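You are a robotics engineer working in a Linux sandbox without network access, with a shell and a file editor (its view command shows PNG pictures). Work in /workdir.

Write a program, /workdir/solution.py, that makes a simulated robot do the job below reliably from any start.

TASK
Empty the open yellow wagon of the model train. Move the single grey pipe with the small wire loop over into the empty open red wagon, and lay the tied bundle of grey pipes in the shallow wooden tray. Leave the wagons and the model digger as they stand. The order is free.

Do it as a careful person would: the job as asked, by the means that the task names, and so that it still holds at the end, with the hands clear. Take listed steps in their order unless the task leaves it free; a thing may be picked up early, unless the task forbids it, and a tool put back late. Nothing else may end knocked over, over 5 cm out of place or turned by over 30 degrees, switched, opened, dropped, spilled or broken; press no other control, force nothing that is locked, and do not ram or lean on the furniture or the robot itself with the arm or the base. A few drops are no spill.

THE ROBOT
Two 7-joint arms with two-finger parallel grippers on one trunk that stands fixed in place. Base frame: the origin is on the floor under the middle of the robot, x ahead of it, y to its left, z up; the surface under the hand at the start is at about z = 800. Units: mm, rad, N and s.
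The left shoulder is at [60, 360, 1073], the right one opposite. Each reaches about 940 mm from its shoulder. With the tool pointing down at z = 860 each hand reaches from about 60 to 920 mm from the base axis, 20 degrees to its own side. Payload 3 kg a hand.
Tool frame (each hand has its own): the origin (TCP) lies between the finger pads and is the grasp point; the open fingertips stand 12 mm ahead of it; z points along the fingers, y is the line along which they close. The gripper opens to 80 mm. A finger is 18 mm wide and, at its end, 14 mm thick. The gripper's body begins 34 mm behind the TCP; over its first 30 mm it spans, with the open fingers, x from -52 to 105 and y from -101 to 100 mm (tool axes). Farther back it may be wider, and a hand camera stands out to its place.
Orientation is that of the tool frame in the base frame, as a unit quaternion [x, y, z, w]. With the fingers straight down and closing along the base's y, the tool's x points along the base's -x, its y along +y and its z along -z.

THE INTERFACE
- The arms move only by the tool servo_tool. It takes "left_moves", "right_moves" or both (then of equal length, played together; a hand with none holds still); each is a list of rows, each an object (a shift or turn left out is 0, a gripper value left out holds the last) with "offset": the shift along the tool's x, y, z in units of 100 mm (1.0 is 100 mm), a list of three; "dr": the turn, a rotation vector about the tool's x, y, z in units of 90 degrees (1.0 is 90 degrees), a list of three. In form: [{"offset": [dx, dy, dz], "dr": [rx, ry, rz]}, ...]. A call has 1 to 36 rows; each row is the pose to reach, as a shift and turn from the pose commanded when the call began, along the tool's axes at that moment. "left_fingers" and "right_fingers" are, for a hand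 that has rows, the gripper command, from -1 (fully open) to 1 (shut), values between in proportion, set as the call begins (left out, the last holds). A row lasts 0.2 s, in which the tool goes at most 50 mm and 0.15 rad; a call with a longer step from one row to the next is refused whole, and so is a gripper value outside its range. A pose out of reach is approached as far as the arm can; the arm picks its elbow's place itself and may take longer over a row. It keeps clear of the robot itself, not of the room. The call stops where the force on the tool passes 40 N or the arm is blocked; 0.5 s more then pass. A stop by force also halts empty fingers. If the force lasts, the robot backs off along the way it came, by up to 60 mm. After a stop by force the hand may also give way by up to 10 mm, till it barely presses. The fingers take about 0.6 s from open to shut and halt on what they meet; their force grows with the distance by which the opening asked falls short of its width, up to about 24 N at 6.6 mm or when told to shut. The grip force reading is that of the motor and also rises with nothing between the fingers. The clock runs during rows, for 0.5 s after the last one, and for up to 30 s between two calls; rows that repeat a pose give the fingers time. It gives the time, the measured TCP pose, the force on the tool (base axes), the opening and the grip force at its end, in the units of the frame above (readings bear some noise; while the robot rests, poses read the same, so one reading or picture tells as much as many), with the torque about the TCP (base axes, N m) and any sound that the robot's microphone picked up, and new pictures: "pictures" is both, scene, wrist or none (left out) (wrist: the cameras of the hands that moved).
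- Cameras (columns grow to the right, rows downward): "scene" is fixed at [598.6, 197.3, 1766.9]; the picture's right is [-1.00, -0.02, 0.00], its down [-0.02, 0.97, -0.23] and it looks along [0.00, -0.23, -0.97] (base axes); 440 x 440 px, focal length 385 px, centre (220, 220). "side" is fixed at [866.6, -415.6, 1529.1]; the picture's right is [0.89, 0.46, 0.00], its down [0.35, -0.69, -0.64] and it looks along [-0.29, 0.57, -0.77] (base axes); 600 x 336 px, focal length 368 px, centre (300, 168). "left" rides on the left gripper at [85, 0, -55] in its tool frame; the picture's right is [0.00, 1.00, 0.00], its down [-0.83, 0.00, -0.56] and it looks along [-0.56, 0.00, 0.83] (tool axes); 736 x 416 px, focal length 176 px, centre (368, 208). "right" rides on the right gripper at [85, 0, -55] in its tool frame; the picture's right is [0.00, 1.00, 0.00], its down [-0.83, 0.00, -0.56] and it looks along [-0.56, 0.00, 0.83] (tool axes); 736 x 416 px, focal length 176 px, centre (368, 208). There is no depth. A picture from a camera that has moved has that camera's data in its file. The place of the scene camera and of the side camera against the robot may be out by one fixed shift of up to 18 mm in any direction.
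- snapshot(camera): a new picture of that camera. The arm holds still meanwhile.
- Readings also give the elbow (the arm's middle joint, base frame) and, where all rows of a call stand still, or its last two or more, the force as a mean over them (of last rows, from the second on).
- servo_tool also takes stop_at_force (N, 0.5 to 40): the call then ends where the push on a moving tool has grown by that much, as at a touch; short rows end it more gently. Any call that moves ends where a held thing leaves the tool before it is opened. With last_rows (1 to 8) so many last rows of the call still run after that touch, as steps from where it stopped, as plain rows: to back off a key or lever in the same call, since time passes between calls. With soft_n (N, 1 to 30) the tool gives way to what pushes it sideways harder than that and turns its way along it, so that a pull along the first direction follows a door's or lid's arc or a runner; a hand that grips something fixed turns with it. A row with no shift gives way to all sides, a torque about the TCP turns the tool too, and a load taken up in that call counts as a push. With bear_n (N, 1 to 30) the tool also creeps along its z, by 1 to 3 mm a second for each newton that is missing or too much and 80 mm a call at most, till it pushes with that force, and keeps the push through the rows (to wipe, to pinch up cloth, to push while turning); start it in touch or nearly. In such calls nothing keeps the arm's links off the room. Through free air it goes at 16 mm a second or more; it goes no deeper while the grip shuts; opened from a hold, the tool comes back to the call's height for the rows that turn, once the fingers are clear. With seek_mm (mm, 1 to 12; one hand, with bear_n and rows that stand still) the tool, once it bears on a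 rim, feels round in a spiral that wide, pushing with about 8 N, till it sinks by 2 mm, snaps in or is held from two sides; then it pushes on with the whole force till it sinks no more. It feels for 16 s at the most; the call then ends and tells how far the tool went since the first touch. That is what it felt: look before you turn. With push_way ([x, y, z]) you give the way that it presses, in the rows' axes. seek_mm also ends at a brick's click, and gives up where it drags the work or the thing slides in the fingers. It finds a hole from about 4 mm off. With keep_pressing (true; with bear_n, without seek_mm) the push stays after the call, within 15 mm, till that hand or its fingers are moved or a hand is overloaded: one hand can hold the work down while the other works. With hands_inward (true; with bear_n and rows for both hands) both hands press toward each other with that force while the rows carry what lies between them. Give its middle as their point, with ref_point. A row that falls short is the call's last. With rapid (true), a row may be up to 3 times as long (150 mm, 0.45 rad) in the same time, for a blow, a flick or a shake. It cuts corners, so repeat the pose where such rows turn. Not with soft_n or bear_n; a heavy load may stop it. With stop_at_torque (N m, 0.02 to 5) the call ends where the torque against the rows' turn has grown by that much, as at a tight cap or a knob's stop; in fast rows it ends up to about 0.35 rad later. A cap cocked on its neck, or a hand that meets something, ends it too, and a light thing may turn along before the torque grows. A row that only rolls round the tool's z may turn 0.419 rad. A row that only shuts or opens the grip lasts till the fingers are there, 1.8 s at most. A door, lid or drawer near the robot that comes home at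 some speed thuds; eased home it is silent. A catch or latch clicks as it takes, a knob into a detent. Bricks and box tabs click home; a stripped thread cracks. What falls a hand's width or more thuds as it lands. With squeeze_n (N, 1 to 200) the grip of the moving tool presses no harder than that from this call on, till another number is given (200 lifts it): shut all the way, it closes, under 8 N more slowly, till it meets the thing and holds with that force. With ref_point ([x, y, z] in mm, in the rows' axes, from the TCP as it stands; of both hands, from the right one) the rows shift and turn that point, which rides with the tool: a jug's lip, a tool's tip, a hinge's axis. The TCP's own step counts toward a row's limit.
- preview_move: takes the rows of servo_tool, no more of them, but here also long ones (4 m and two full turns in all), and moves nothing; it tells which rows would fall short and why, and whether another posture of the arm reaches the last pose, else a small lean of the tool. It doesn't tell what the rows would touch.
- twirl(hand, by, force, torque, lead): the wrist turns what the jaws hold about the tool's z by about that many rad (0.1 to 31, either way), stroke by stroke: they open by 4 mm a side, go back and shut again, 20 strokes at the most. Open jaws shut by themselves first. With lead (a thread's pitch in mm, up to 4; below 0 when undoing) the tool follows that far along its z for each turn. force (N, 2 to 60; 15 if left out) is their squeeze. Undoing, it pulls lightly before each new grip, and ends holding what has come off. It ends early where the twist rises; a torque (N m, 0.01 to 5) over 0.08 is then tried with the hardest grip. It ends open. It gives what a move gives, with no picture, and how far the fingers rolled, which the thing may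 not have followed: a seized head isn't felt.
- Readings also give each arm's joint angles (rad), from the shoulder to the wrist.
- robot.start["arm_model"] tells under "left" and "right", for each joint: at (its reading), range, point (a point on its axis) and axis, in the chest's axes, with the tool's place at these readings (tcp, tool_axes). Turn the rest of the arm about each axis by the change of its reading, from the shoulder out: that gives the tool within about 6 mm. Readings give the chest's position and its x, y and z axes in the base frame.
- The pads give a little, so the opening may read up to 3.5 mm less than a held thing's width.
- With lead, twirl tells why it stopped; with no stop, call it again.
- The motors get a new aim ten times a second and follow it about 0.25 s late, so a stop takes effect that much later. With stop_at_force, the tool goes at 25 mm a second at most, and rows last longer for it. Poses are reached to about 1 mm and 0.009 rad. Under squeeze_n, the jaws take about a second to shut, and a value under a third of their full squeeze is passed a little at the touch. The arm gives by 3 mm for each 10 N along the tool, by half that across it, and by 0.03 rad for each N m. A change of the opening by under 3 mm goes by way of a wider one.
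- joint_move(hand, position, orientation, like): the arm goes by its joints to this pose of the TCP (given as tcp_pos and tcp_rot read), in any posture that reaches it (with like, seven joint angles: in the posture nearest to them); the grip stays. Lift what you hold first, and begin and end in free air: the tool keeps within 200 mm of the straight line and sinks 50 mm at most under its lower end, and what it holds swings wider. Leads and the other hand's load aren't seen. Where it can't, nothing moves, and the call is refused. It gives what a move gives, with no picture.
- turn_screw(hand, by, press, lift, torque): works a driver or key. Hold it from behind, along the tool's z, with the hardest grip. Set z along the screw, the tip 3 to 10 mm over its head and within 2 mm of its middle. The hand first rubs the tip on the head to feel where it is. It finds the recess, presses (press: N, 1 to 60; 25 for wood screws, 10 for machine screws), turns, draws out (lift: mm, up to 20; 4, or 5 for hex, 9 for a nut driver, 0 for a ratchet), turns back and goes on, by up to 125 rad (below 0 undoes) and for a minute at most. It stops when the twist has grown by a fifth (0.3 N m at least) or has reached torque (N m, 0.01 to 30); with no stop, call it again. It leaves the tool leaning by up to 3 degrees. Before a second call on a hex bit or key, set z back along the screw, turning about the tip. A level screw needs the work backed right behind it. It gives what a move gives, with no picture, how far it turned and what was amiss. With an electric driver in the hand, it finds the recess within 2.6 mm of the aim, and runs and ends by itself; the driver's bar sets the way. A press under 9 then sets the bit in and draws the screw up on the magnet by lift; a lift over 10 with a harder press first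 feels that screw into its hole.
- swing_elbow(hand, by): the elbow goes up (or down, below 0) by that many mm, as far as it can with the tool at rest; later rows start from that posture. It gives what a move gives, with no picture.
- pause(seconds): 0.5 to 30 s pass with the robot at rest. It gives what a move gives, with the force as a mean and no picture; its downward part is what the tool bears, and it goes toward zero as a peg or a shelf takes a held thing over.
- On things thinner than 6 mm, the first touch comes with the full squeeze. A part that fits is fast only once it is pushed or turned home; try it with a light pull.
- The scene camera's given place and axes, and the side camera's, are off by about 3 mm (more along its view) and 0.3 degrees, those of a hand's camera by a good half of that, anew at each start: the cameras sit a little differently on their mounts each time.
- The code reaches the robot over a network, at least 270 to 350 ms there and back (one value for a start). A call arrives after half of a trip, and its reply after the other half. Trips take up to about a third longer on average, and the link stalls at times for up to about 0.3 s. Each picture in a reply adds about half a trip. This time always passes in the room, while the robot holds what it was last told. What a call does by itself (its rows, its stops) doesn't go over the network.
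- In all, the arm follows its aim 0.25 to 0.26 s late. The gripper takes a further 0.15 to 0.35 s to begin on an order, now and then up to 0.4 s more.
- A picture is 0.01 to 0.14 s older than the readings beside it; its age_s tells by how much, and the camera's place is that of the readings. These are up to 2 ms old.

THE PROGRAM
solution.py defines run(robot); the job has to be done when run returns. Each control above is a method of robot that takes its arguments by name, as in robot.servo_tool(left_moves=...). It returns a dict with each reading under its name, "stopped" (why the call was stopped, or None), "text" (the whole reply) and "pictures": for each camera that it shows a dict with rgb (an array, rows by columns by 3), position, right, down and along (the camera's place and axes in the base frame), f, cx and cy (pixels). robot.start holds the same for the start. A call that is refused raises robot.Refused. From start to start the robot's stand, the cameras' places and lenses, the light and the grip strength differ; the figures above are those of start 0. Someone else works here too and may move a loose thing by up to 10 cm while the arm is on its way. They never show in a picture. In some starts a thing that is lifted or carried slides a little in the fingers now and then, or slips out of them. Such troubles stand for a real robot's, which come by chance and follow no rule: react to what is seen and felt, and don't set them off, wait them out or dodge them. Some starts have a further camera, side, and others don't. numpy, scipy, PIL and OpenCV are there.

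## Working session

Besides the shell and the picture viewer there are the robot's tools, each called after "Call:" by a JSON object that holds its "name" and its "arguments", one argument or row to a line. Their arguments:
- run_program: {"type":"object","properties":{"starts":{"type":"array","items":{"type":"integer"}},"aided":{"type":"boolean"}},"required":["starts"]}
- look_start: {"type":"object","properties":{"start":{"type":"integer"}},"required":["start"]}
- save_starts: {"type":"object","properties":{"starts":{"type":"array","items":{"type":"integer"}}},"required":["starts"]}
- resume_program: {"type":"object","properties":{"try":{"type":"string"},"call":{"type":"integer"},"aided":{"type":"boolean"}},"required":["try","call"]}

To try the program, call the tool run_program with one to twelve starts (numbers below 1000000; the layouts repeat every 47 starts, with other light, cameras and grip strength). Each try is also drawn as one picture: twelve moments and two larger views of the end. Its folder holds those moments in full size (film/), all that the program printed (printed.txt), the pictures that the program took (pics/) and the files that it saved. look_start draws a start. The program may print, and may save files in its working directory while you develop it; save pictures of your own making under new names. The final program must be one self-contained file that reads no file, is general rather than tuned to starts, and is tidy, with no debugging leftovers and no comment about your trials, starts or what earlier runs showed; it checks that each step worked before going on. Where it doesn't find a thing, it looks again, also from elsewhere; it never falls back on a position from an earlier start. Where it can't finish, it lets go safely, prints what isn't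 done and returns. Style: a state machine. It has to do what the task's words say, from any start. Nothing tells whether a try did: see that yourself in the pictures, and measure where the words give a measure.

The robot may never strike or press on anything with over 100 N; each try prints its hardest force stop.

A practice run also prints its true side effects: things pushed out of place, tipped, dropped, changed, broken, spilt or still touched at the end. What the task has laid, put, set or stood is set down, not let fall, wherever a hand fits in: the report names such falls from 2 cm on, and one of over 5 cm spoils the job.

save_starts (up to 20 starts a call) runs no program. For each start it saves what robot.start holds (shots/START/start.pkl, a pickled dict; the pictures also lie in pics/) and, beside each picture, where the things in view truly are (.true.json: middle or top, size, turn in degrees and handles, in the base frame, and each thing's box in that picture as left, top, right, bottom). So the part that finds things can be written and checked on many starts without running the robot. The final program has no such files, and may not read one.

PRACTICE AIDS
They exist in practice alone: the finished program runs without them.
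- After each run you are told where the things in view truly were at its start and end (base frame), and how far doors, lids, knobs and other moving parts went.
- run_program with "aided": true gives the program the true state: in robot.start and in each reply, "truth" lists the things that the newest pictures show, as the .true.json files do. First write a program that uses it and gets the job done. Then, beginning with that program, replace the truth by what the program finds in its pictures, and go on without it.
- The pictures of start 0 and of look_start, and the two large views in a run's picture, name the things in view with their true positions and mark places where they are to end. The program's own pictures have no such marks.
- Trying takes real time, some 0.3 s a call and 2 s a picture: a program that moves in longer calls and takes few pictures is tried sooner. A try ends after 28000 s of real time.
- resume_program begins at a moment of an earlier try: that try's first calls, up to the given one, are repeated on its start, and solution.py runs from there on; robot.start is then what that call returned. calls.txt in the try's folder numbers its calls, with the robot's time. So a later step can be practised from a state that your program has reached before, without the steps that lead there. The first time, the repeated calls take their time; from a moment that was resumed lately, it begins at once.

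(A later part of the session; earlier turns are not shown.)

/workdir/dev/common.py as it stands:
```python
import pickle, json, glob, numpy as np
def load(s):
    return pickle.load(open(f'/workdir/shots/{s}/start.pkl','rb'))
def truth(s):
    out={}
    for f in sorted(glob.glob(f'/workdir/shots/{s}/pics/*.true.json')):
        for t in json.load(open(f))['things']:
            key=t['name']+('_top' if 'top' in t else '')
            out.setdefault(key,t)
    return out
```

View /workdir/dev/m0.png

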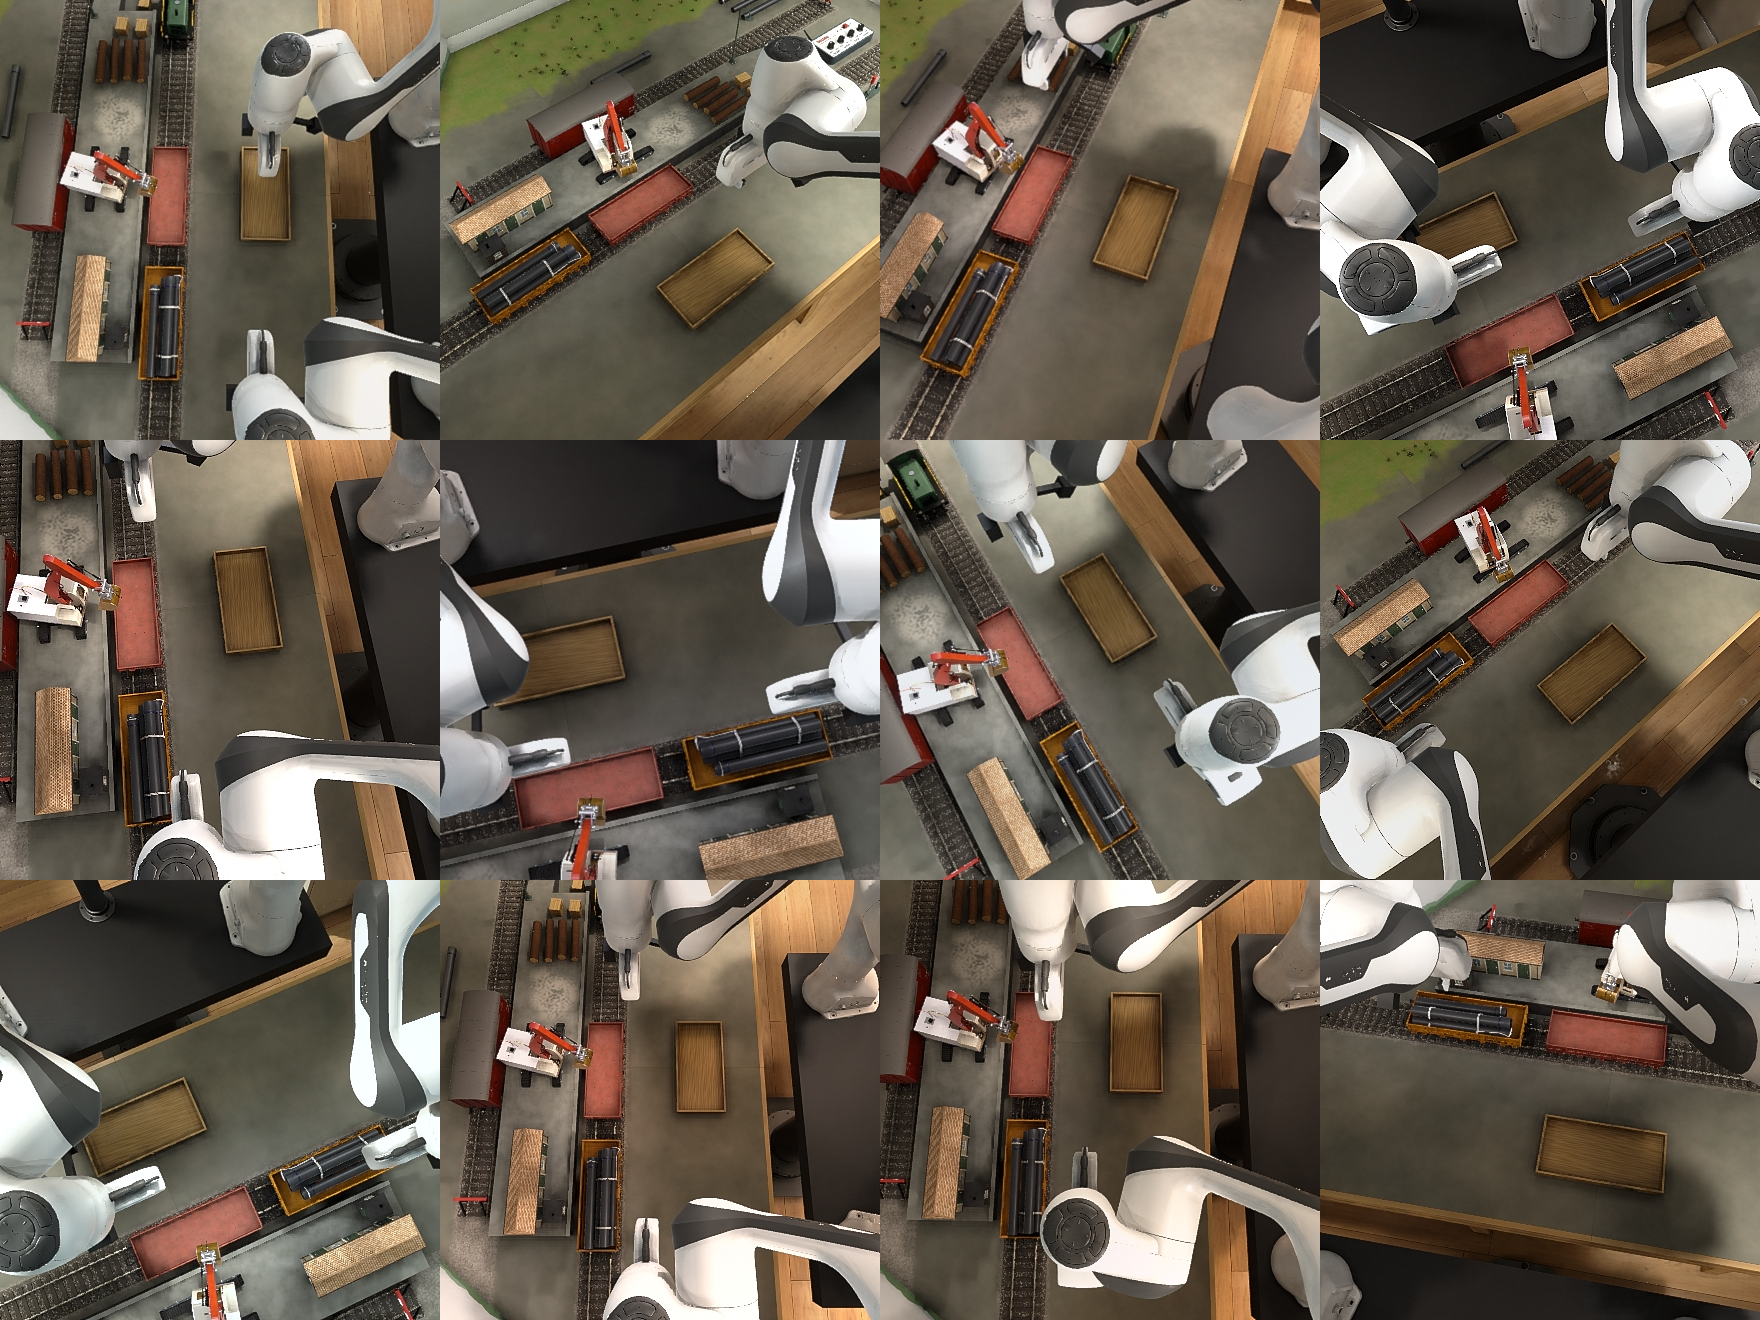

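```bash
cd /workdir; python3 - <<'E'
import sys; sys.path.insert(0,'dev')
from common import *
from PIL import Image
import cv2
seen=set()
for s in range(36):
    T=truth(s); off=np.array(T['pipe with the small wire loop']['centre'])-[763,245,871]
    for n,t in T.items():
        if n in seen: continue
        seen.add(n)
        t=dict(t); 
        for k in ('centre','top','pivot'):
            if k in t: t[k]=list(map(float,np.array(t[k])-off))
        t.pop('box',None)
        print(t)
def proj(p,X):
    d=np.array(X)-p['position']; z=d@p['along']
    return p['cx']+p['f']*(d@p['right'])/z, p['cy']+p['f']*(d@p['down'])/z, z
L=[]
for s in range(36):
    d=load(s);T=truth(s)
    for c,p in d['pictures'].items():
        u,v,z=proj(p,T['pipe with the small wire loop']['centre'])
        L.append((p['f']/z,s,c,u,v))
L.sort(reverse=True)
im=Image.new('RGB',(600*3,400*3))
for i,(sc,s,c,u,v) in enumerate(L[:9]):
    print(sc,s,c,u,v)
    a=Image.fromarray(load(s)['pictures'][c]['rgb']).crop((int(u-100),int(v-66),int(u+100),int(v+67))).resize((600,400),Image.LANCZOS)
    im.paste(a,(600*(i%3),400*(i//3)))
im.save('dev/z.png')
for s in range(36):
    d=load(s); print(s,[ (c,round(p['f']),p['rgb'].shape[:2]) for c,p in d['pictures'].items()], d['left_tcp_rot'], d['right_tcp_rot'], d['chest position'])
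E
```

```text
{'name': 'pipe with the small wire loop', 'centre': [763.0, 245.0, 871.0], 'size': [200.0, 24.0, 39.0], 'yaw': -90.0, 'tilt': 0, 'foot_top_z': [851.0, 891.0]}
{'name': 'red wagon bed', 'top': [744.0, -76.0, 852.0], 'size': [238.0, 80.0], 'yaw': -90.0}
{'name': 'tied bundle of pipes', 'centre': [727.0, 233.0, 872.0], 'size': [215.0, 49.0, 41.0], 'yaw': -90.0, 'tilt': 0, 'foot_top_z': [851.0, 892.0]}
{'name': 'pipe tray', 'top': [500.0, -100.0, 803.0], 'size': [238.0, 112.0], 'yaw': -90.0}
{'name': 'pipe tray', 'centre': [500.0, -100.0, 810.0], 'size': [250.0, 124.0, 20.0], 'yaw': -90.0, 'tilt': 0, 'foot_top_z': [800.0, 820.0]}
{'name': 'lifting hook', 'centre': [758.0, -57.0, 983.0], 'moves': 'turns', 'axis': [0.24, 0.97, 0.0], 'pivot': [765.0, -59.0, 992.0], 'now': -0.0, 'shut_open': [0.0, 70.0]}
{'name': 'bucket link', 'centre': [770.0, -60.0, 1012.0], 'moves': 'turns', 'axis': [0.24, 0.97, 0.0], 'pivot': [772.0, -61.0, 1023.0], 'now': 0.0, 'shut_open': [0.0, 80.0]}
{'name': 'brown digger bucket', 'centre': [781.0, -63.0, 969.0], 'size': [49.0, 57.0, 39.0], 'yaw': -117.0, 'tilt': 160, 'foot_top_z': [939.0, 999.0]}
{'name': 'digger coupler', 'centre': [777.0, -61.0, 996.0], 'moves': 'turns', 'axis': [0.24, 0.97, 0.0], 'pivot': [782.0, -63.0, 1003.0], 'now': -0.0, 'shut_open': [0.0, 22.0]}
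{'name': 'bucket rocker', 'centre': [782.0, -63.0, 1019.0], 'moves': 'turns', 'axis': [0.24, 0.97, 0.0], 'pivot': [792.0, -66.0, 1014.0], 'now': -0.0, 'shut_open': [0.0, 80.0]}
{'name': 'red wagon coupling loop', 'centre': [744.0, -222.0, 833.0], 'moves': 'turns', 'axis': [-1.0, 0.0, 0.0], 'pivot': [744.0, -207.0, 833.0], 'now': -0.0, 'shut_open': [0.0, 50.0]}
{'name': 'red wagon', 'centre': [744.0, -75.0, 840.0], 'size': [285.0, 95.0, 47.0], 'yaw': -90.0, 'tilt': 0, 'foot_top_z': [816.0, 863.0]}
{'name': 'red wagon second wheelset', 'centre': [744.0, -138.0, 823.0], 'moves': 'turns', 'axis': [1.0, 0.0, 0.0], 'pivot': [744.0, -138.0, 823.0], 'now': 0.0, 'shut_open': [0.0, 360.0]}
{'name': 'red wagon first wheelset', 'centre': [744.0, -191.0, 823.0], 'moves': 'turns', 'axis': [1.0, 0.0, 0.0], 'pivot': [744.0, -191.0, 823.0], 'now': 0.0, 'shut_open': [0.0, 360.0]}
{'name': 'servo push rod', 'centre': [800.0, -82.0, 1043.0], 'moves': 'turns', 'axis': [0.24, 0.97, 0.0], 'pivot': [823.0, -73.0, 1067.0], 'now': 0.0, 'shut_open': [0.0, 80.0]}
{'name': 'yellow wagon fourth wheelset', 'centre': [744.0, 341.0, 823.0], 'moves': 'turns', 'axis': [1.0, 0.0, 0.0], 'pivot': [744.0, 341.0, 823.0], 'now': -0.0, 'shut_open': [0.0, 360.0]}
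{'name': 'digger stick', 'centre': [821.0, -73.0, 1053.0], 'moves': 'turns', 'axis': [0.24, 0.97, 0.0], 'pivot': [839.0, -77.0, 1063.0], 'now': -0.0, 'shut_open': [0.0, 28.0]}
{'name': 'digger boom', 'centre': [867.0, -84.0, 991.0], 'moves': 'turns', 'axis': [0.24, 0.97, 0.0], 'pivot': [864.0, -84.0, 917.0], 'now': 20.0, 'shut_open': [0.0, 24.0]}
{'name': 'red wagon third wheelset', 'centre': [744.0, -14.0, 823.0], 'moves': 'turns', 'axis': [1.0, 0.0, 0.0], 'pivot': [744.0, -14.0, 823.0], 'now': 0.0, 'shut_open': [0.0, 360.0]}
{'name': 'servo horn', 'centre': [821.0, -86.0, 1061.0], 'moves': 'turns', 'axis': [0.24, 0.97, 0.0], 'pivot': [825.0, -74.0, 1058.0], 'now': -0.0, 'shut_open': [0.0, 80.0]}
{'name': 'yellow wagon', 'centre': [744.0, 228.0, 840.0], 'size': [285.0, 95.0, 47.0], 'yaw': -90.0, 'tilt': 0, 'foot_top_z': [816.0, 863.0]}
{'name': 'model yard hut', 'centre': [841.0, 264.0, 875.0], 'size': [50.0, 44.0, 63.0], 'yaw': -90.0, 'tilt': 0, 'foot_top_z': [844.0, 907.0]}
{'name': 'stick push rod', 'centre': [856.0, -80.0, 1073.0], 'moves': 'turns', 'axis': [0.24, 0.97, 0.0], 'pivot': [864.0, -84.0, 1052.0], 'now': 0.0, 'shut_open': [0.0, 80.0]}
{'name': 'yellow wagon third wheelset', 'centre': [744.0, 289.0, 823.0], 'moves': 'turns', 'axis': [1.0, 0.0, 0.0], 'pivot': [744.0, 289.0, 823.0], 'now': -0.0, 'shut_open': [0.0, 360.0]}
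{'name': 'yellow wagon second wheelset', 'centre': [744.0, 165.0, 823.0], 'moves': 'turns', 'axis': [1.0, 0.0, 0.0], 'pivot': [744.0, 165.0, 823.0], 'now': -0.0, 'shut_open': [0.0, 360.0]}
{'name': 'stick servo horn', 'centre': [854.0, -81.0, 1048.0], 'moves': 'turns', 'axis': [0.24, 0.97, 0.0], 'pivot': [846.0, -79.0, 1045.0], 'now': -0.0, 'shut_open': [0.0, 80.0]}
{'name': 'digger cab', 'centre': [919.0, -101.0, 904.0], 'moves': 'turns', 'axis': [0.0, 0.0, 1.0], 'pivot': [899.0, -101.0, 882.0], 'now': -0.0, 'shut_open': [0.0, 60.0]}
0.7246939462173566 17 right 648.4045966301733 225.89318632398997
0.708588486111947 14 right 695.4739917095147 187.85811719041294
0.6799112661836417 20 left 331.6928199751455 218.60384171449874
0.6566058324836975 34 right 639.4352503010094 228.76640043732036
0.6492030076206274 5 right 630.4638299635747 215.9882482478695
0.6435844354868808 8 left 321.89525861787473 186.23225602139092
0.6412353595498267 29 left 326.62118484590724 180.27970319963364
0.637250269422478 2 right 678.9337724869148 165.88780025542033
0.6308512210708311 19 right 661.4543746760583 246.36251065768417
0 [('scene', 385, (440, 440)), ('right', 176, (416, 736)), ('left', 176, (416, 736)), ('side', 368, (336, 600))] [0.0, 1.0, 0.0, 0.0] [0.0, 1.0, 0.0, 0.0] [-0.1, -0.1, 1072.9]
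1 [('scene', 509, (440, 440)), ('right', 176, (416, 736)), ('left', 176, (416, 736)), ('side', 462, (336, 600))] [0.0, 1.0, 0.0, 0.0] [0.0, 1.0, 0.0, 0.0] [-0.1, -0.0, 1073.0]
2 [('scene', 536, (440, 440)), ('right', 176, (416, 736)), ('left', 176, (416, 736)), ('side', 462, (336, 600))] [0.0, 1.0, 0.0, 0.0] [0.0, 1.0, 0.0, 0.0] [0.1, 0.0, 1072.9]
3 [('scene', 434, (440, 440)), ('right', 176, (416, 736)), ('left', 176, (416, 736)), ('side', 452, (336, 600))] [0.0, 1.0, 0.0, 0.0] [0.0, 1.0, 0.0, 0.0] [-0.1, 0.1, 1073.2]
4 [('scene', 456, (440, 440)), ('right', 176, (416, 736)), ('left', 176, (416, 736)), ('side', 431, (336, 600))] [0.0, 1.0, 0.0, 0.0] [0.0, 1.0, 0.0, 0.0] [-0.1, 0.1, 1072.9]
5 [('scene', 501, (440, 440)), ('right', 176, (416, 736)), ('left', 176, (416, 736)), ('side', 462, (336, 600))] [0.0, 1.0, 0.0, 0.0] [0.0, 1.0, 0.0, 0.0] [-0.1, -0.1, 1073.0]
6 [('scene', 416, (440, 440)), ('right', 176, (416, 736)), ('left', 176, (416, 736)), ('side', 462, (336, 600))] [0.0, 1.0, 0.0, 0.0] [0.0, 1.0, 0.0, 0.0] [0.1, -0.0, 1072.9]
7 [('scene', 408, (440, 440)), ('right', 176, (416, 736)), ('left', 176, (416, 736)), ('side', 368, (336, 600))] [0.0, 1.0, 0.0, 0.0] [0.0, 1.0, 0.0, 0.0] [0.1, 0.1, 1072.9]
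8 [('scene', 445, (440, 440)), ('right', 176, (416, 736)), ('left', 176, (416, 736)), ('side', 409, (336, 600))] [0.0, 1.0, 0.0, 0.0] [0.0, 1.0, 0.0, 0.0] [-0.1, 0.0, 1072.8]
9 [('scene', 383, (440, 440)), ('right', 176, (416, 736)), ('left', 176, (416, 736)), ('side', 462, (336, 600))] [0.0, 1.0, 0.0, 0.0] [0.0, 1.0, 0.0, 0.0] [0.1, 0.0, 1073.0]
10 [('scene', 412, (440, 440)), ('right', 176, (416, 736)), ('left', 176, (416, 736)), ('side', 414, (336, 600))] [0.0, 1.0, 0.0, 0.0] [0.0, 1.0, 0.0, 0.0] [0.1, -0.2, 1073.0]
11 [('scene', 467, (440, 440)), ('right', 176, (416, 736)), ('left', 176, (416, 736)), ('side', 462, (336, 600))] [0.0, 1.0, 0.0, 0.0] [0.0, 1.0, 0.0, 0.0] [-0.0, -0.1, 1072.9]
12 [('scene', 373, (440, 440)), ('right', 176, (416, 736)), ('left', 176, (416, 736)), ('side', 394, (336, 600))] [0.0, 1.0, 0.0, 0.0] [0.0, 1.0, 0.0, 0.0] [-0.1, -0.1, 1072.9]
13 [('scene', 412, (440, 440)), ('right', 176, (416, 736)), ('left', 176, (416, 736)), ('side', 399, (336, 600))] [0.0, 1.0, 0.0, 0.0] [0.0, 1.0, 0.0, 0.0] [-0.0, -0.1, 1072.7]
14 [('scene', 435, (440, 440)), ('right', 176, (416, 736)), ('left', 176, (416, 736)), ('side', 414, (336, 600))] [0.0, 1.0, 0.0, 0.0] [0.0, 1.0, 0.0, 0.0] [0.1, 0.1, 1073.0]
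15 [('scene', 394, (440, 440)), ('right', 176, (416, 736)), ('left', 176, (416, 736)), ('side', 388, (336, 600))] [0.0, 1.0, 0.0, 0.0] [0.0, 1.0, 0.0, 0.0] [0.2, -0.0, 1073.2]
16 [('scene', 443, (440, 440)), ('right', 176, (416, 736)), ('left', 176, (416, 736)), ('side', 462, (336, 600))] [0.0, 1.0, 0.0, 0.0] [0.0, 1.0, 0.0, 0.0] [0.1, -0.1, 1073.0]
17 [('scene', 464, (440, 440)), ('right', 176, (416, 736)), ('left', 176, (416, 736)), ('side', 397, (336, 600))] [0.0, 1.0, 0.0, 0.0] [0.0, 1.0, 0.0, 0.0] [-0.0, -0.1, 1073.0]
18 [('scene', 403, (440, 440)), ('right', 176, (416, 736)), ('left', 176, (416, 736)), ('side', 462, (336, 600))] [0.0, 1.0, 0.0, 0.0] [0.0, 1.0, 0.0, 0.0] [0.1, -0.0, 1073.0]
19 [('scene', 458, (440, 440)), ('right', 176, (416, 736)), ('left', 176, (416, 736)), ('side', 462, (336, 600))] [0.0, 1.0, 0.0, 0.0] [0.0, 1.0, 0.0, 0.0] [0.2, -0.1, 1073.0]
20 [('scene', 418, (440, 440)), ('right', 176, (416, 736)), ('left', 176, (416, 736)), ('side', 395, (336, 600))] [0.0, 1.0, 0.0, 0.0] [0.0, 1.0, 0.0, 0.0] [-0.1, -0.1, 1072.8]
21 [('scene', 490, (440, 440)), ('right', 176, (416, 736)), ('left', 176, (416, 736)), ('side', 458, (336, 600))] [0.0, 1.0, 0.0, 0.0] [0.0, 1.0, 0.0, 0.0] [-0.0, 0.2, 1073.1]
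22 [('scene', 419, (440, 440)), ('right', 176, (416, 736)), ('left', 176, (416, 736)), ('side', 383, (336, 600))] [0.0, 1.0, 0.0, 0.0] [0.0, 1.0, 0.0, 0.0] [-0.1, 0.1, 1073.0]
23 [('scene', 416, (440, 440)), ('right', 176, (416, 736)), ('left', 176, (416, 736)), ('side', 462, (336, 600))] [0.0, 1.0, 0.0, 0.0] [0.0, 1.0, 0.0, 0.0] [0.1, -0.1, 1073.1]
24 [('scene', 509, (440, 440)), ('right', 176, (416, 736)), ('left', 176, (416, 736)), ('side', 462, (336, 600))] [0.0, 1.0, 0.0, 0.0] [0.0, 1.0, 0.0, 0.0] [0.1, 0.1, 1072.8]
25 [('scene', 446, (440, 440)), ('right', 176, (416, 736)), ('left', 176, (416, 736)), ('side', 462, (336, 600))] [0.0, 1.0, 0.0, 0.0] [0.0, 1.0, 0.0, 0.0] [0.0, -0.0, 1073.3]
26 [('scene', 404, (440, 440)), ('right', 176, (416, 736)), ('left', 176, (416, 736)), ('side', 385, (336, 600))] [0.0, 1.0, 0.0, 0.0] [0.0, 1.0, 0.0, 0.0] [0.1, -0.2, 1073.2]
27 [('scene', 508, (440, 440)), ('right', 176, (416, 736)), ('left', 176, (416, 736)), ('side', 408, (336, 600))] [0.0, 1.0, 0.0, 0.0] [0.0, 1.0, 0.0, 0.0] [0.2, 0.0, 1072.9]
28 [('scene', 408, (440, 440)), ('right', 176, (416, 736)), ('left', 176, (416, 736)), ('side', 462, (336, 600))] [0.0, 1.0, 0.0, 0.0] [0.0, 1.0, 0.0, 0.0] [0.1, -0.2, 1073.2]
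29 [('scene', 493, (440, 440)), ('right', 176, (416, 736)), ('left', 176, (416, 736)), ('side', 462, (336, 600))] [0.0, 1.0, 0.0, 0.0] [0.0, 1.0, 0.0, 0.0] [-0.0, -0.2, 1072.9]
30 [('scene', 334, (440, 440)), ('right', 176, (416, 736)), ('left', 176, (416, 736)), ('side', 462, (336, 600))] [0.0, 1.0, 0.0, 0.0] [0.0, 1.0, 0.0, 0.0] [-0.0, 0.0, 1073.2]
31 [('scene', 361, (440, 440)), ('right', 176, (416, 736)), ('left', 176, (416, 736)), ('side', 462, (336, 600))] [0.0, 1.0, 0.0, 0.0] [0.0, 1.0, 0.0, 0.0] [-0.0, 0.2, 1073.0]
32 [('scene', 485, (440, 440)), ('right', 176, (416, 736)), ('left', 176, (416, 736)), ('side', 409, (336, 600))] [0.0, 1.0, 0.0, 0.0] [0.0, 1.0, 0.0, 0.0] [0.0, 0.0, 1073.1]
33 [('scene', 436, (440, 440)), ('right', 176, (416, 736)), ('left', 176, (416, 736)), ('side', 462, (336, 600))] [0.0, 1.0, 0.0, 0.0] [0.0, 1.0, 0.0, 0.0] [0.2, 0.0, 1073.1]
34 [('scene', 410, (440, 440)), ('right', 176, (416, 736)), ('left', 176, (416, 736)), ('side', 462, (336, 600))] [0.0, 1.0, 0.0, 0.0] [0.0, 1.0, 0.0, 0.0] [-0.0, -0.0, 1072.9]
35 [('scene', 460, (440, 440)), ('right', 176, (416, 736)), ('left', 176, (416, 736)), ('side', 462, (336, 600))] [0.0, 1.0, 0.0, 0.0] [0.0, 1.0, 0.0, 0.0] [0.0, -0.0, 1072.9]
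```

View /workdir/dev/z.png

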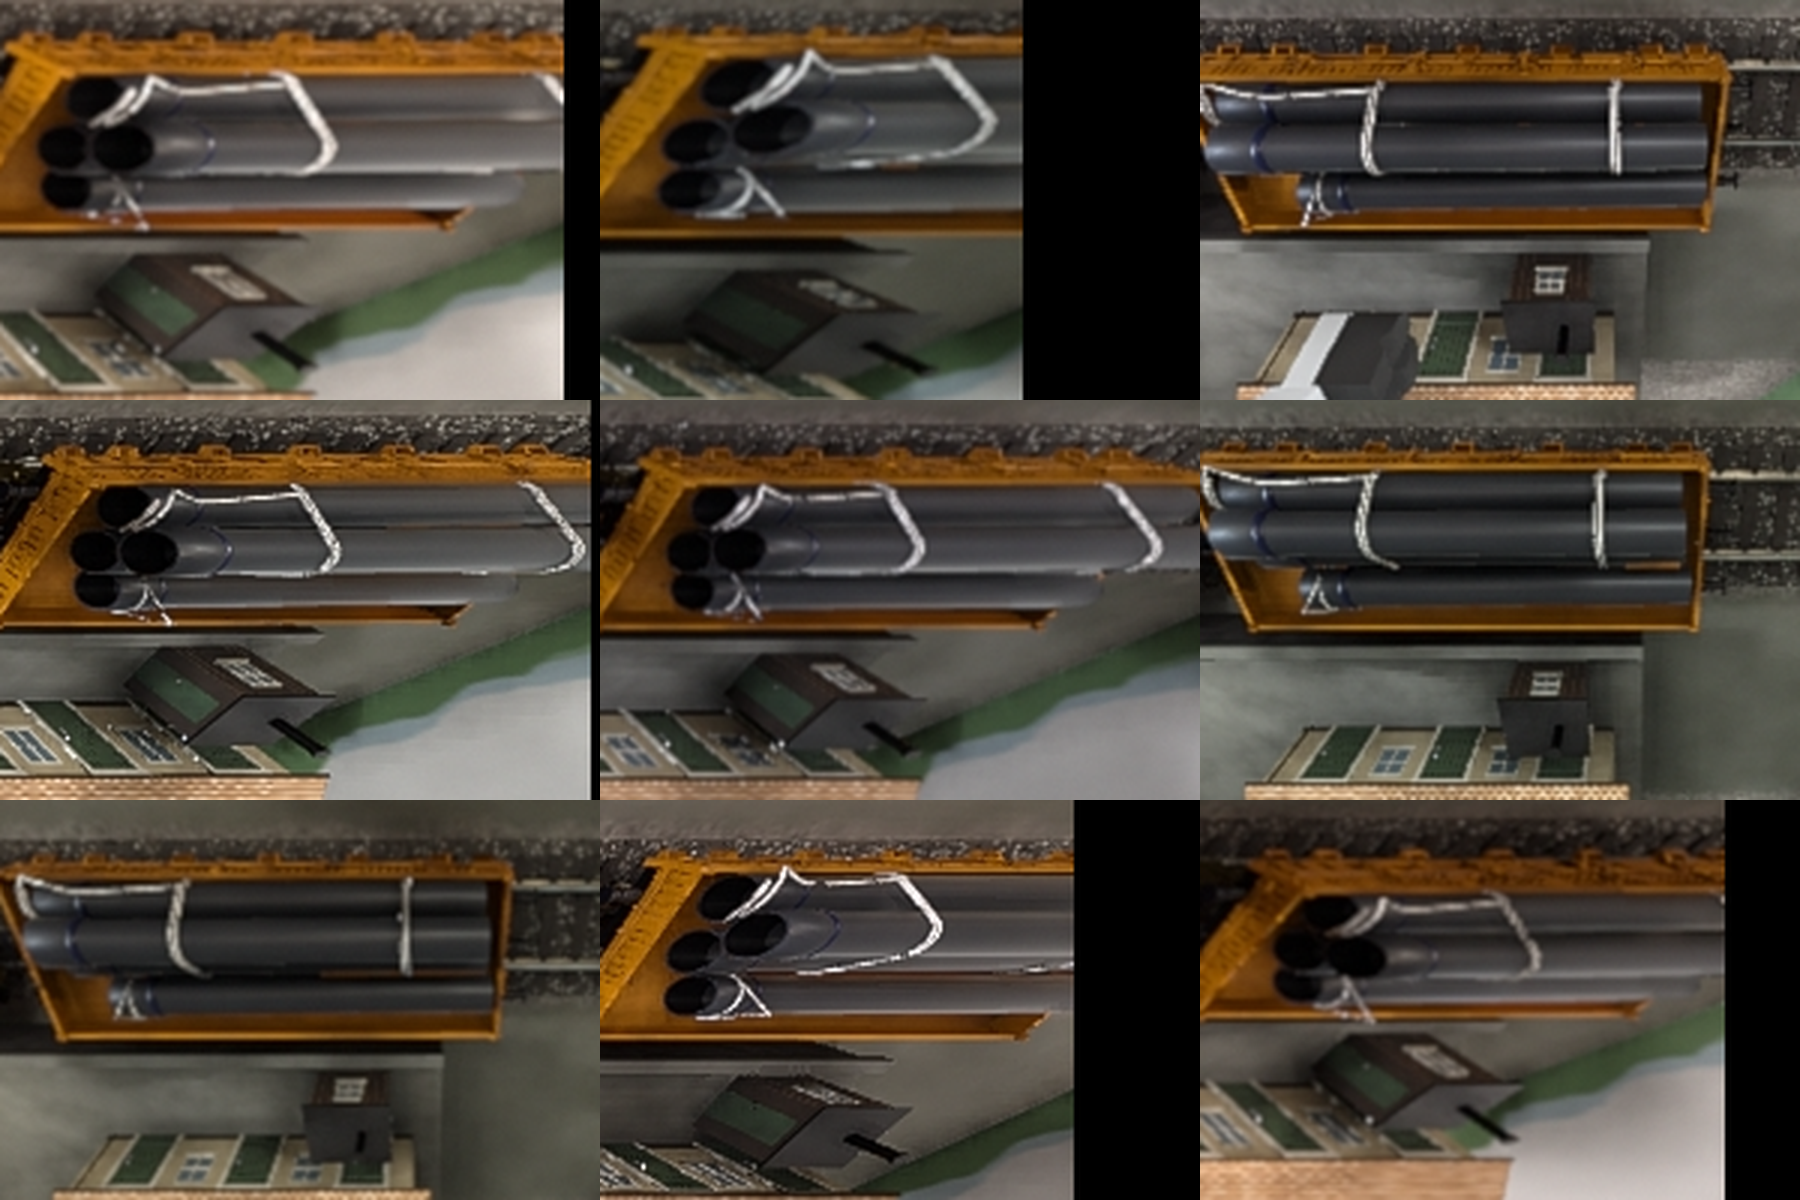

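```bash
cd /workdir; python3 - <<'E'
import sys; sys.path.insert(0,'dev')
from common import *
from PIL import Image
im=Image.new('RGB',(600*3,336*4))
for i in range(12):
    d=load(i)
    im.paste(Image.fromarray(d['pictures']['side']['rgb']),(600*(i%3),336*(i//3)))
im.save('dev/m0.png')
E
```

```text
(no output)
```

View /workdir/dev/m0.png

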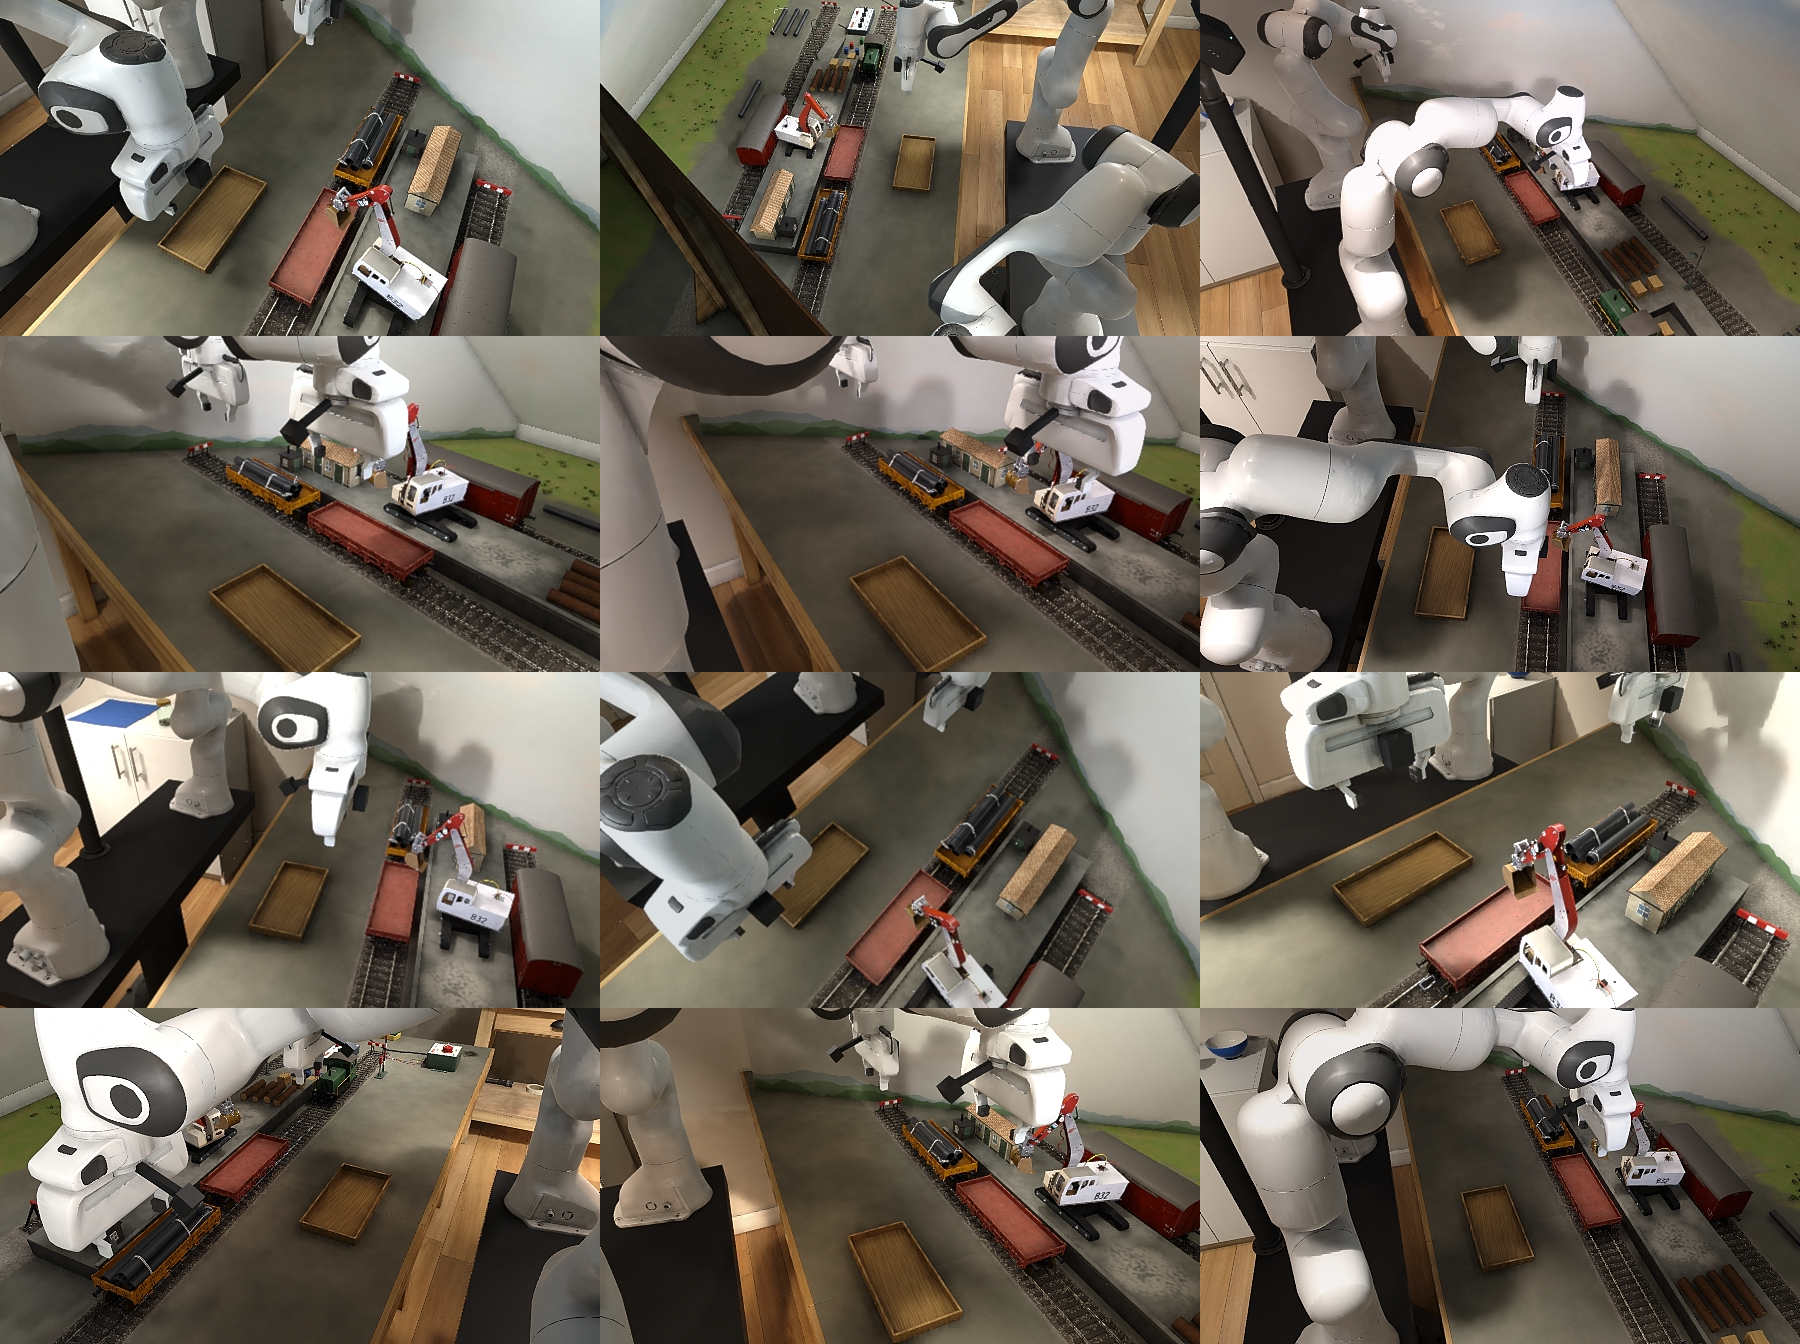

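```bash
cd /workdir; cat > dev/base.py <<'E'
import numpy as np, pickle
from scipy.spatial.transform import Rotation as Rot
def pose(r,h):
    return np.array(r[h+'_tcp_pos'],float), Rot.from_quat(r[h+'_tcp_rot']).as_matrix()
def ori(xdir_deg, lean_deg=0, roll_deg=0):
    a=np.radians(xdir_deg); x=np.array([np.cos(a),np.sin(a),0]); z=np.array([0,0,-1.]); y=np.cross(z,x)
    R=np.c_[x,y,z]
    return R@Rot.from_euler('y',-lean_deg,degrees=True).as_matrix()@Rot.from_euler('x',roll_deg,degrees=True).as_matrix()
class Bot:
    def __init__(s,robot):
        s.r=robot; s.last=robot.start; s.log=[]
    def rows(s,h,way,step=40,astep=0.13):
        p0,R0=pose(s.last,h); out=[]; p,R=p0,R0
        for q,Q in way:
            q=np.array(q,float); Q=R if Q is None else Q
            w=Rot.from_matrix(R.T@Q).as_rotvec()
            n=max(1,int(np.ceil(max(np.linalg.norm(q-p)/step,np.linalg.norm(w)/astep))))
            for i in range(1,n+1):
                out.append((p+(q-p)*i/n, R@Rot.from_rotvec(w*i/n).as_matrix()))
            p,R=q,Q
        return [dict(offset=list(map(float,R0.T@(p-p0)/100)),dr=list(map(float,Rot.from_matrix(R0.T@R).as_rotvec()/(np.pi/2)))) for p,R in out]
    def move(s,h,way,step=40,fingers=None,hold=0,**kw):
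        rows=s.rows(h,way,step)
        rows+= [rows[-1]]*hold
        a={h+'_moves':rows}
        if fingers is not None: a[h+'_fingers']=fingers
        s.last=s.r.servo_tool(**a,**kw)
        r=s.last
        print(h,'t',r['time'],'pos',r[h+'_tcp_pos'],'want',np.round(way[-1][0],1),'F',r[h+'_ft_force'],'T',r[h+'_ft_torque'],'open',r[h+'_opening'],r[h+'_finger_force'],'stop',r['stopped'],'q',r[h+'_joint angles'])
        return r
E
cat dev/base.py > solution.py; cat >> solution.py <<'E'
def run(robot):
    b=Bot(robot)
    b.move('left',[((600,330,1100),ori(180))])
    r=b.move('left',[((740,240,1000),ori(180,-20))],pictures='wrist')
    print(r['text']); print(r.keys())
    b.move('left',[((740,240,940),ori(180,-20))],pictures='wrist')
    b.move('left',[((740,240,1000),ori(90,0))],pictures='wrist')
    b.move('left',[((745,240,950),ori(90,0))],pictures='wrist')
    b.move('left',[((745,330,930),ori(90,15))],pictures='wrist')
    b.move('left',[((745,330,1000),ori(90,15)),((730,120,960),ori(90,15))],pictures='wrist')
    b.move('left',[((600,120,960),ori(90,0))],pictures='wrist')
    b.move('right',[((450,-250,1000),ori(180,0))])
    b.move('right',[((600,-120,900),ori(180,0))],pictures='wrist')
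    b.move('right',[((450,-160,950),ori(180,0))])
    b.move('right',[((400,0,950),ori(180,-50))],pictures='wrist')
    b.move('right',[((380,-160,950),ori(180,-50))])
    b.move('right',[((620,-120,900),ori(180,-50))],pictures='wrist')
    b.move('right',[((620,-200,900),ori(180,-50))],pictures='wrist')
    b.move('left',[((600,200,1000),ori(90,0))],pictures='both')
E
python3 -c "
import sys; sys.path.insert(0,'dev')
from base import *
print(ori(180).round(2)); print(ori(180,-20).round(2)); print(ori(90,15).round(2))"
```

```text
[[-1.  0.  0.]
 [ 0.  1.  0.]
 [ 0.  0. -1.]]
[[-0.94  0.   -0.34]
 [ 0.    1.    0.  ]
 [ 0.34  0.   -0.94]]
[[ 0.    1.   -0.  ]
 [ 0.97 -0.   -0.26]
 [-0.26  0.   -0.97]]
```

```bash
cd /workdir; cat dev/base.py > solution.py; cat >> solution.py <<'E'
def run(robot):
    b=Bot(robot)
    b.move('left',[((600,330,1100),ori(180))])
    r=b.move('left',[((700,240,1020),ori(180,-20))],pictures='wrist')
    print(r['text']); print(r.keys())
    b.move('left',[((700,240,950),ori(180,-20))],pictures='wrist')
    b.move('left',[((700,240,1020),ori(180,-20)),((720,240,1020),ori(90,0))],pictures='wrist')
    b.move('left',[((735,240,950),ori(90,0))],pictures='wrist')
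    b.move('left',[((745,330,930),ori(90,15))],pictures='wrist')
    b.move('left',[((745,330,1000),ori(90,15)),((730,120,980),ori(90,15))],pictures='wrist')
    b.move('left',[((730,80,910),ori(90,15))],pictures='wrist')
    b.move('left',[((730,120,980),ori(90,15)),((600,300,960),ori(90,0))],pictures='wrist')
    b.move('right',[((620,-60,900),ori(180,30))],pictures='wrist')
    b.move('right',[((400,-60,900),ori(180,30))])
    b.move('left',[((600,100,900),ori(90,0))])
    b.move('right',[((380,40,890),ori(180,45))],pictures='wrist')
    b.move('right',[((400,-200,900),ori(180,30)),((580,-150,900),ori(270,45))],pictures='wrist')
    b.move('left',[((600,200,1000),ori(90,0))],pictures='both')
E
```

```text
(no output)
```

Call:
{"name": "run_program", "arguments": {
  "starts": [0],
  "aided": true
}}

```text
start 0: the program ran to its end; ended at 38 s after 15 calls; force stops 0; side effects: none; picture: runs/003_start0/film.png
truly, at the start (base frame, mm): pipe with the small wire loop middle [763.0, 245.0, 871.0], turned -90.0 degrees; red wagon bed top [744.0, -76.0, 852.0], turned -90.0 degrees; tied bundle of pipes middle [727.0, 233.0, 872.0], turned -90.0 degrees; pipe tray top [500.0, -100.0, 803.0], turned -90.0 degrees; pipe tray middle [500.0, -100.0, 810.0], turned -90.0 degrees; lifting hook middle [758.0, -57.0, 983.0], turned to -0.0 degrees (shut 0.0, open 70.0); bucket link middle [770.0, -60.0, 1012.0], turned to 0.0 degrees (shut 0.0, open 80.0); brown digger bucket middle [781.0, -63.0, 969.0], turned -117.0 degrees; digger coupler middle [777.0, -61.0, 996.0], turned to -0.0 degrees (shut 0.0, open 22.0); bucket rocker middle [782.0, -63.0, 1019.0], turned to -0.0 degrees (shut 0.0, open 80.0); red wagon coupling loop middle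 [744.0, -222.0, 833.0], turned to -0.0 degrees (shut 0.0, open 50.0); red wagon middle [744.0, -75.0, 840.0], turned -90.0 degrees; red wagon second wheelset middle [744.0, -138.0, 823.0], turned to 0.0 degrees (shut 0.0, open 360.0); red wagon first wheelset middle [744.0, -191.0, 823.0], turned to 0.0 degrees (shut 0.0, open 360.0); servo push rod middle [800.0, -82.0, 1043.0], turned to 0.0 degrees (shut 0.0, open 80.0); yellow wagon fourth wheelset middle [744.0, 341.0, 823.0], turned to -0.0 degrees (shut 0.0, open 360.0)
truly, at the end (base frame, mm): pipe with the small wire loop middle [763.0, 245.0, 871.0], turned -90.0 degrees; red wagon bed top [744.0, -76.0, 852.0], turned -90.0 degrees; tied bundle of pipes middle [727.0, 233.0, 872.0], turned -90.0 degrees; pipe tray top [500.0, -100.0, 803.0], turned -90.0 degrees; pipe tray middle [500.0, -100.0, 810.0], turned -90.0 degrees; red wagon second wheelset middle [744.0, -138.0, 823.0], turned to 0.0 degrees (shut 0.0, open 360.0); red wagon first wheelset middle [744.0, -191.0, 823.0], turned to 0.0 degrees (shut 0.0, open 360.0); red wagon middle [744.0, -75.0, 840.0], turned -90.0 degrees; red wagon coupling loop middle [744.0, -222.0, 833.0], turned to -0.0 degrees (shut 0.0, open 50.0); yellow wagon middle [744.0, 228.0, 840.0], turned -90.0 degrees; brown digger bucket middle [781.0, -63.0, 969.0], turned -117.0 degrees; red wagon third wheelset middle [744.0, -14.0, 823.0], turned to 0.0 degrees (shut 0.0, open 360.0); yellow wagon second wheelset middle [744.0, 165.0, 823.0], turned to -0.0 degrees (shut 0.0, open 360.0); digger coupler middle [777.0, -61.0, 996.0], turned to -0.0 degrees (shut 0.0, open 22.0); bucket link middle [770.0, -60.0, 1012.0], turned to 0.0 degrees (shut 0.0, open 80.0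); yellow wagon first wheelset middle [744.0, 112.0, 823.0], turned to -0.0 degrees (shut 0.0, open 360.0)
truly, parts that move: lifting hook turns from 0 (shut) to 70 (open) degrees: -0 at the start, -0 to -0 on the way, -0 at the end; bucket link turns from 0 (shut) to 80 (open) degrees: 0 at the start, 0 to 0 on the way, 0 at the end; digger coupler turns from 0 (shut) to 22 (open) degrees: -0 at the start, -0 to -0 on the way, -0 at the end; bucket rocker turns from 0 (shut) to 80 (open) degrees: -0 at the start, -0 to -0 on the way, -0 at the end; red wagon coupling loop turns from 0 (shut) to 50 (open) degrees: -0 at the start, -0 to -0 on the way, -0 at the end; red wagon second wheelset turns from 0 (shut) to 360 (open) degrees: 0 at the start, 0 to 0 on the way, 0 at the end; red wagon first wheelset turns from 0 (shut) to 360 (open) degrees: 0 at the start, 0 to 0 on the way, 0 at the end; servo push rod turns from 0 (shut) to 80 (open) degrees: 0 at the start, 0 to 0 on the way, 0 at the end
ght_ft_force', 'right_ft_torque', 'right_opening', 'right_finger_force', 'right_joint angles', 'right_elbow', "left joints allow a turn about the tool's z of", 'chest position', 'chest axes', 'truth', 'pictures'])
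left t 5.6 pos [698.6, 239.9, 949.5] want [700 240 950] F [0.1, -0.3, -0.6] T [-0.01, 0.01, 0.01] open 80.2 0.0 stop None q [0.086, 0.653, 0.113, 1.391, -0.01, 1.443, 0.192]
left t 9.7 pos [720.9, 239.8, 1022.0] want [ 720  240 1020] F [0.1, 0.5, -0.9] T [-0.01, -0.01, -0.01] open 80.2 0.1 stop None q [-0.108, 0.438, 0.34, 1.62, -0.155, 1.108, -1.295]
left t 11.0 pos [736.0, 240.2, 950.5] want [735 240 950] F [-0.2, 1.0, 0.2] T [0.02, -0.04, 0.0] open 80.2 0.1 stop None q [-0.086, 0.565, 0.314, 1.609, -0.202, 1.002, -1.279]
left t 12.7 pos [741.9, 328.8, 928.8] want [745 330 930] F [1.0, 0.1, -0.4] T [-0.02, 0.02, 0.0] open 80.2 0.1 stop None q [-0.349, 0.599, 0.403, 1.66, 0.049, 0.923, -1.614]
left t 15.2 pos [732.2, 120.4, 980.0] want [730 120 980] F [0.0, 0.4, -0.3] T [-0.06, 0.04, -0.01] open 80.2 0.0 stop None q [-0.073, 0.602, 0.454, 1.545, 0.0, 0.965, -1.264]
left t 16.8 pos [731.1, 78.7, 910.8] want [730  80 910] F [-0.1, 0.1, 0.5] T [0.01, -0.03, -0.02] open 80.2 0.0 stop None q [0.009, 0.73, 0.429, 1.525, -0.042, 0.848, -1.213]
left t 19.7 pos [601.0, 301.2, 959.7] want [600 300 960] F [-1.3, 0.1, 0.6] T [0.04, 0.02, -0.03] open 80.2 0.1 stop None q [-0.262, 0.14, 0.374, 2.215, -0.07, 0.791, -1.419]
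right t 21.7 pos [618.9, -63.3, 899.5] want [620 -60 900] F [0.7, -0.3, -0.6] T [0.02, 0.03, 0.01] open 80.0 0.1 stop None q [0.62, 0.394, -0.18, 2.145, -0.867, 0.209, 1.288]
right t 23.9 pos [401.4, -58.0, 899.0] want [400 -60 900] F [0.1, 0.3, 0.9] T [-0.04, 0.03, -0.01] open 80.0 0.0 stop None q [0.915, 0.005, -0.222, 2.628, -1.321, 0.335, 1.929]
left t 25.9 pos [597.7, 101.4, 899.9] want [600 100 900] F [-0.2, 0.2, 0.8] T [-0.05, 0.0, 0.0] open 80.2 0.0 stop None q [0.04, 0.405, 0.424, 2.035, -0.246, 0.749, -0.956]
right t 30.0 pos [382.0, 42.7, 890.5] want [380  40 890] F [1.4, -0.6, 1.1] T [0.01, 0.06, 0.02] open 80.0 0.1 stop None q [2.367, 0.747, -1.312, 2.56, -0.353, 0.061, 1.604]
right t 36.0 pos [578.3, -149.8, 899.5] want [ 580 -150  900] F [0.4, 0.5, 0.1] T [-0.06, -0.02, -0.04] open 80.0 0.0 stop None q [2.0, -1.279, -1.82, 2.258, -0.808, 0.586, -0.977]
left t 37.8 pos [601.1, 197.3, 998.6] want [ 600  200 1000] F [-0.3, -0.2, 0.3] T [0.02, 0.01, 0.05] open 80.2 0.1 stop None q [-0.133, 0.147, 0.435, 2.094, -0.07, 0.92, -1.23]
```

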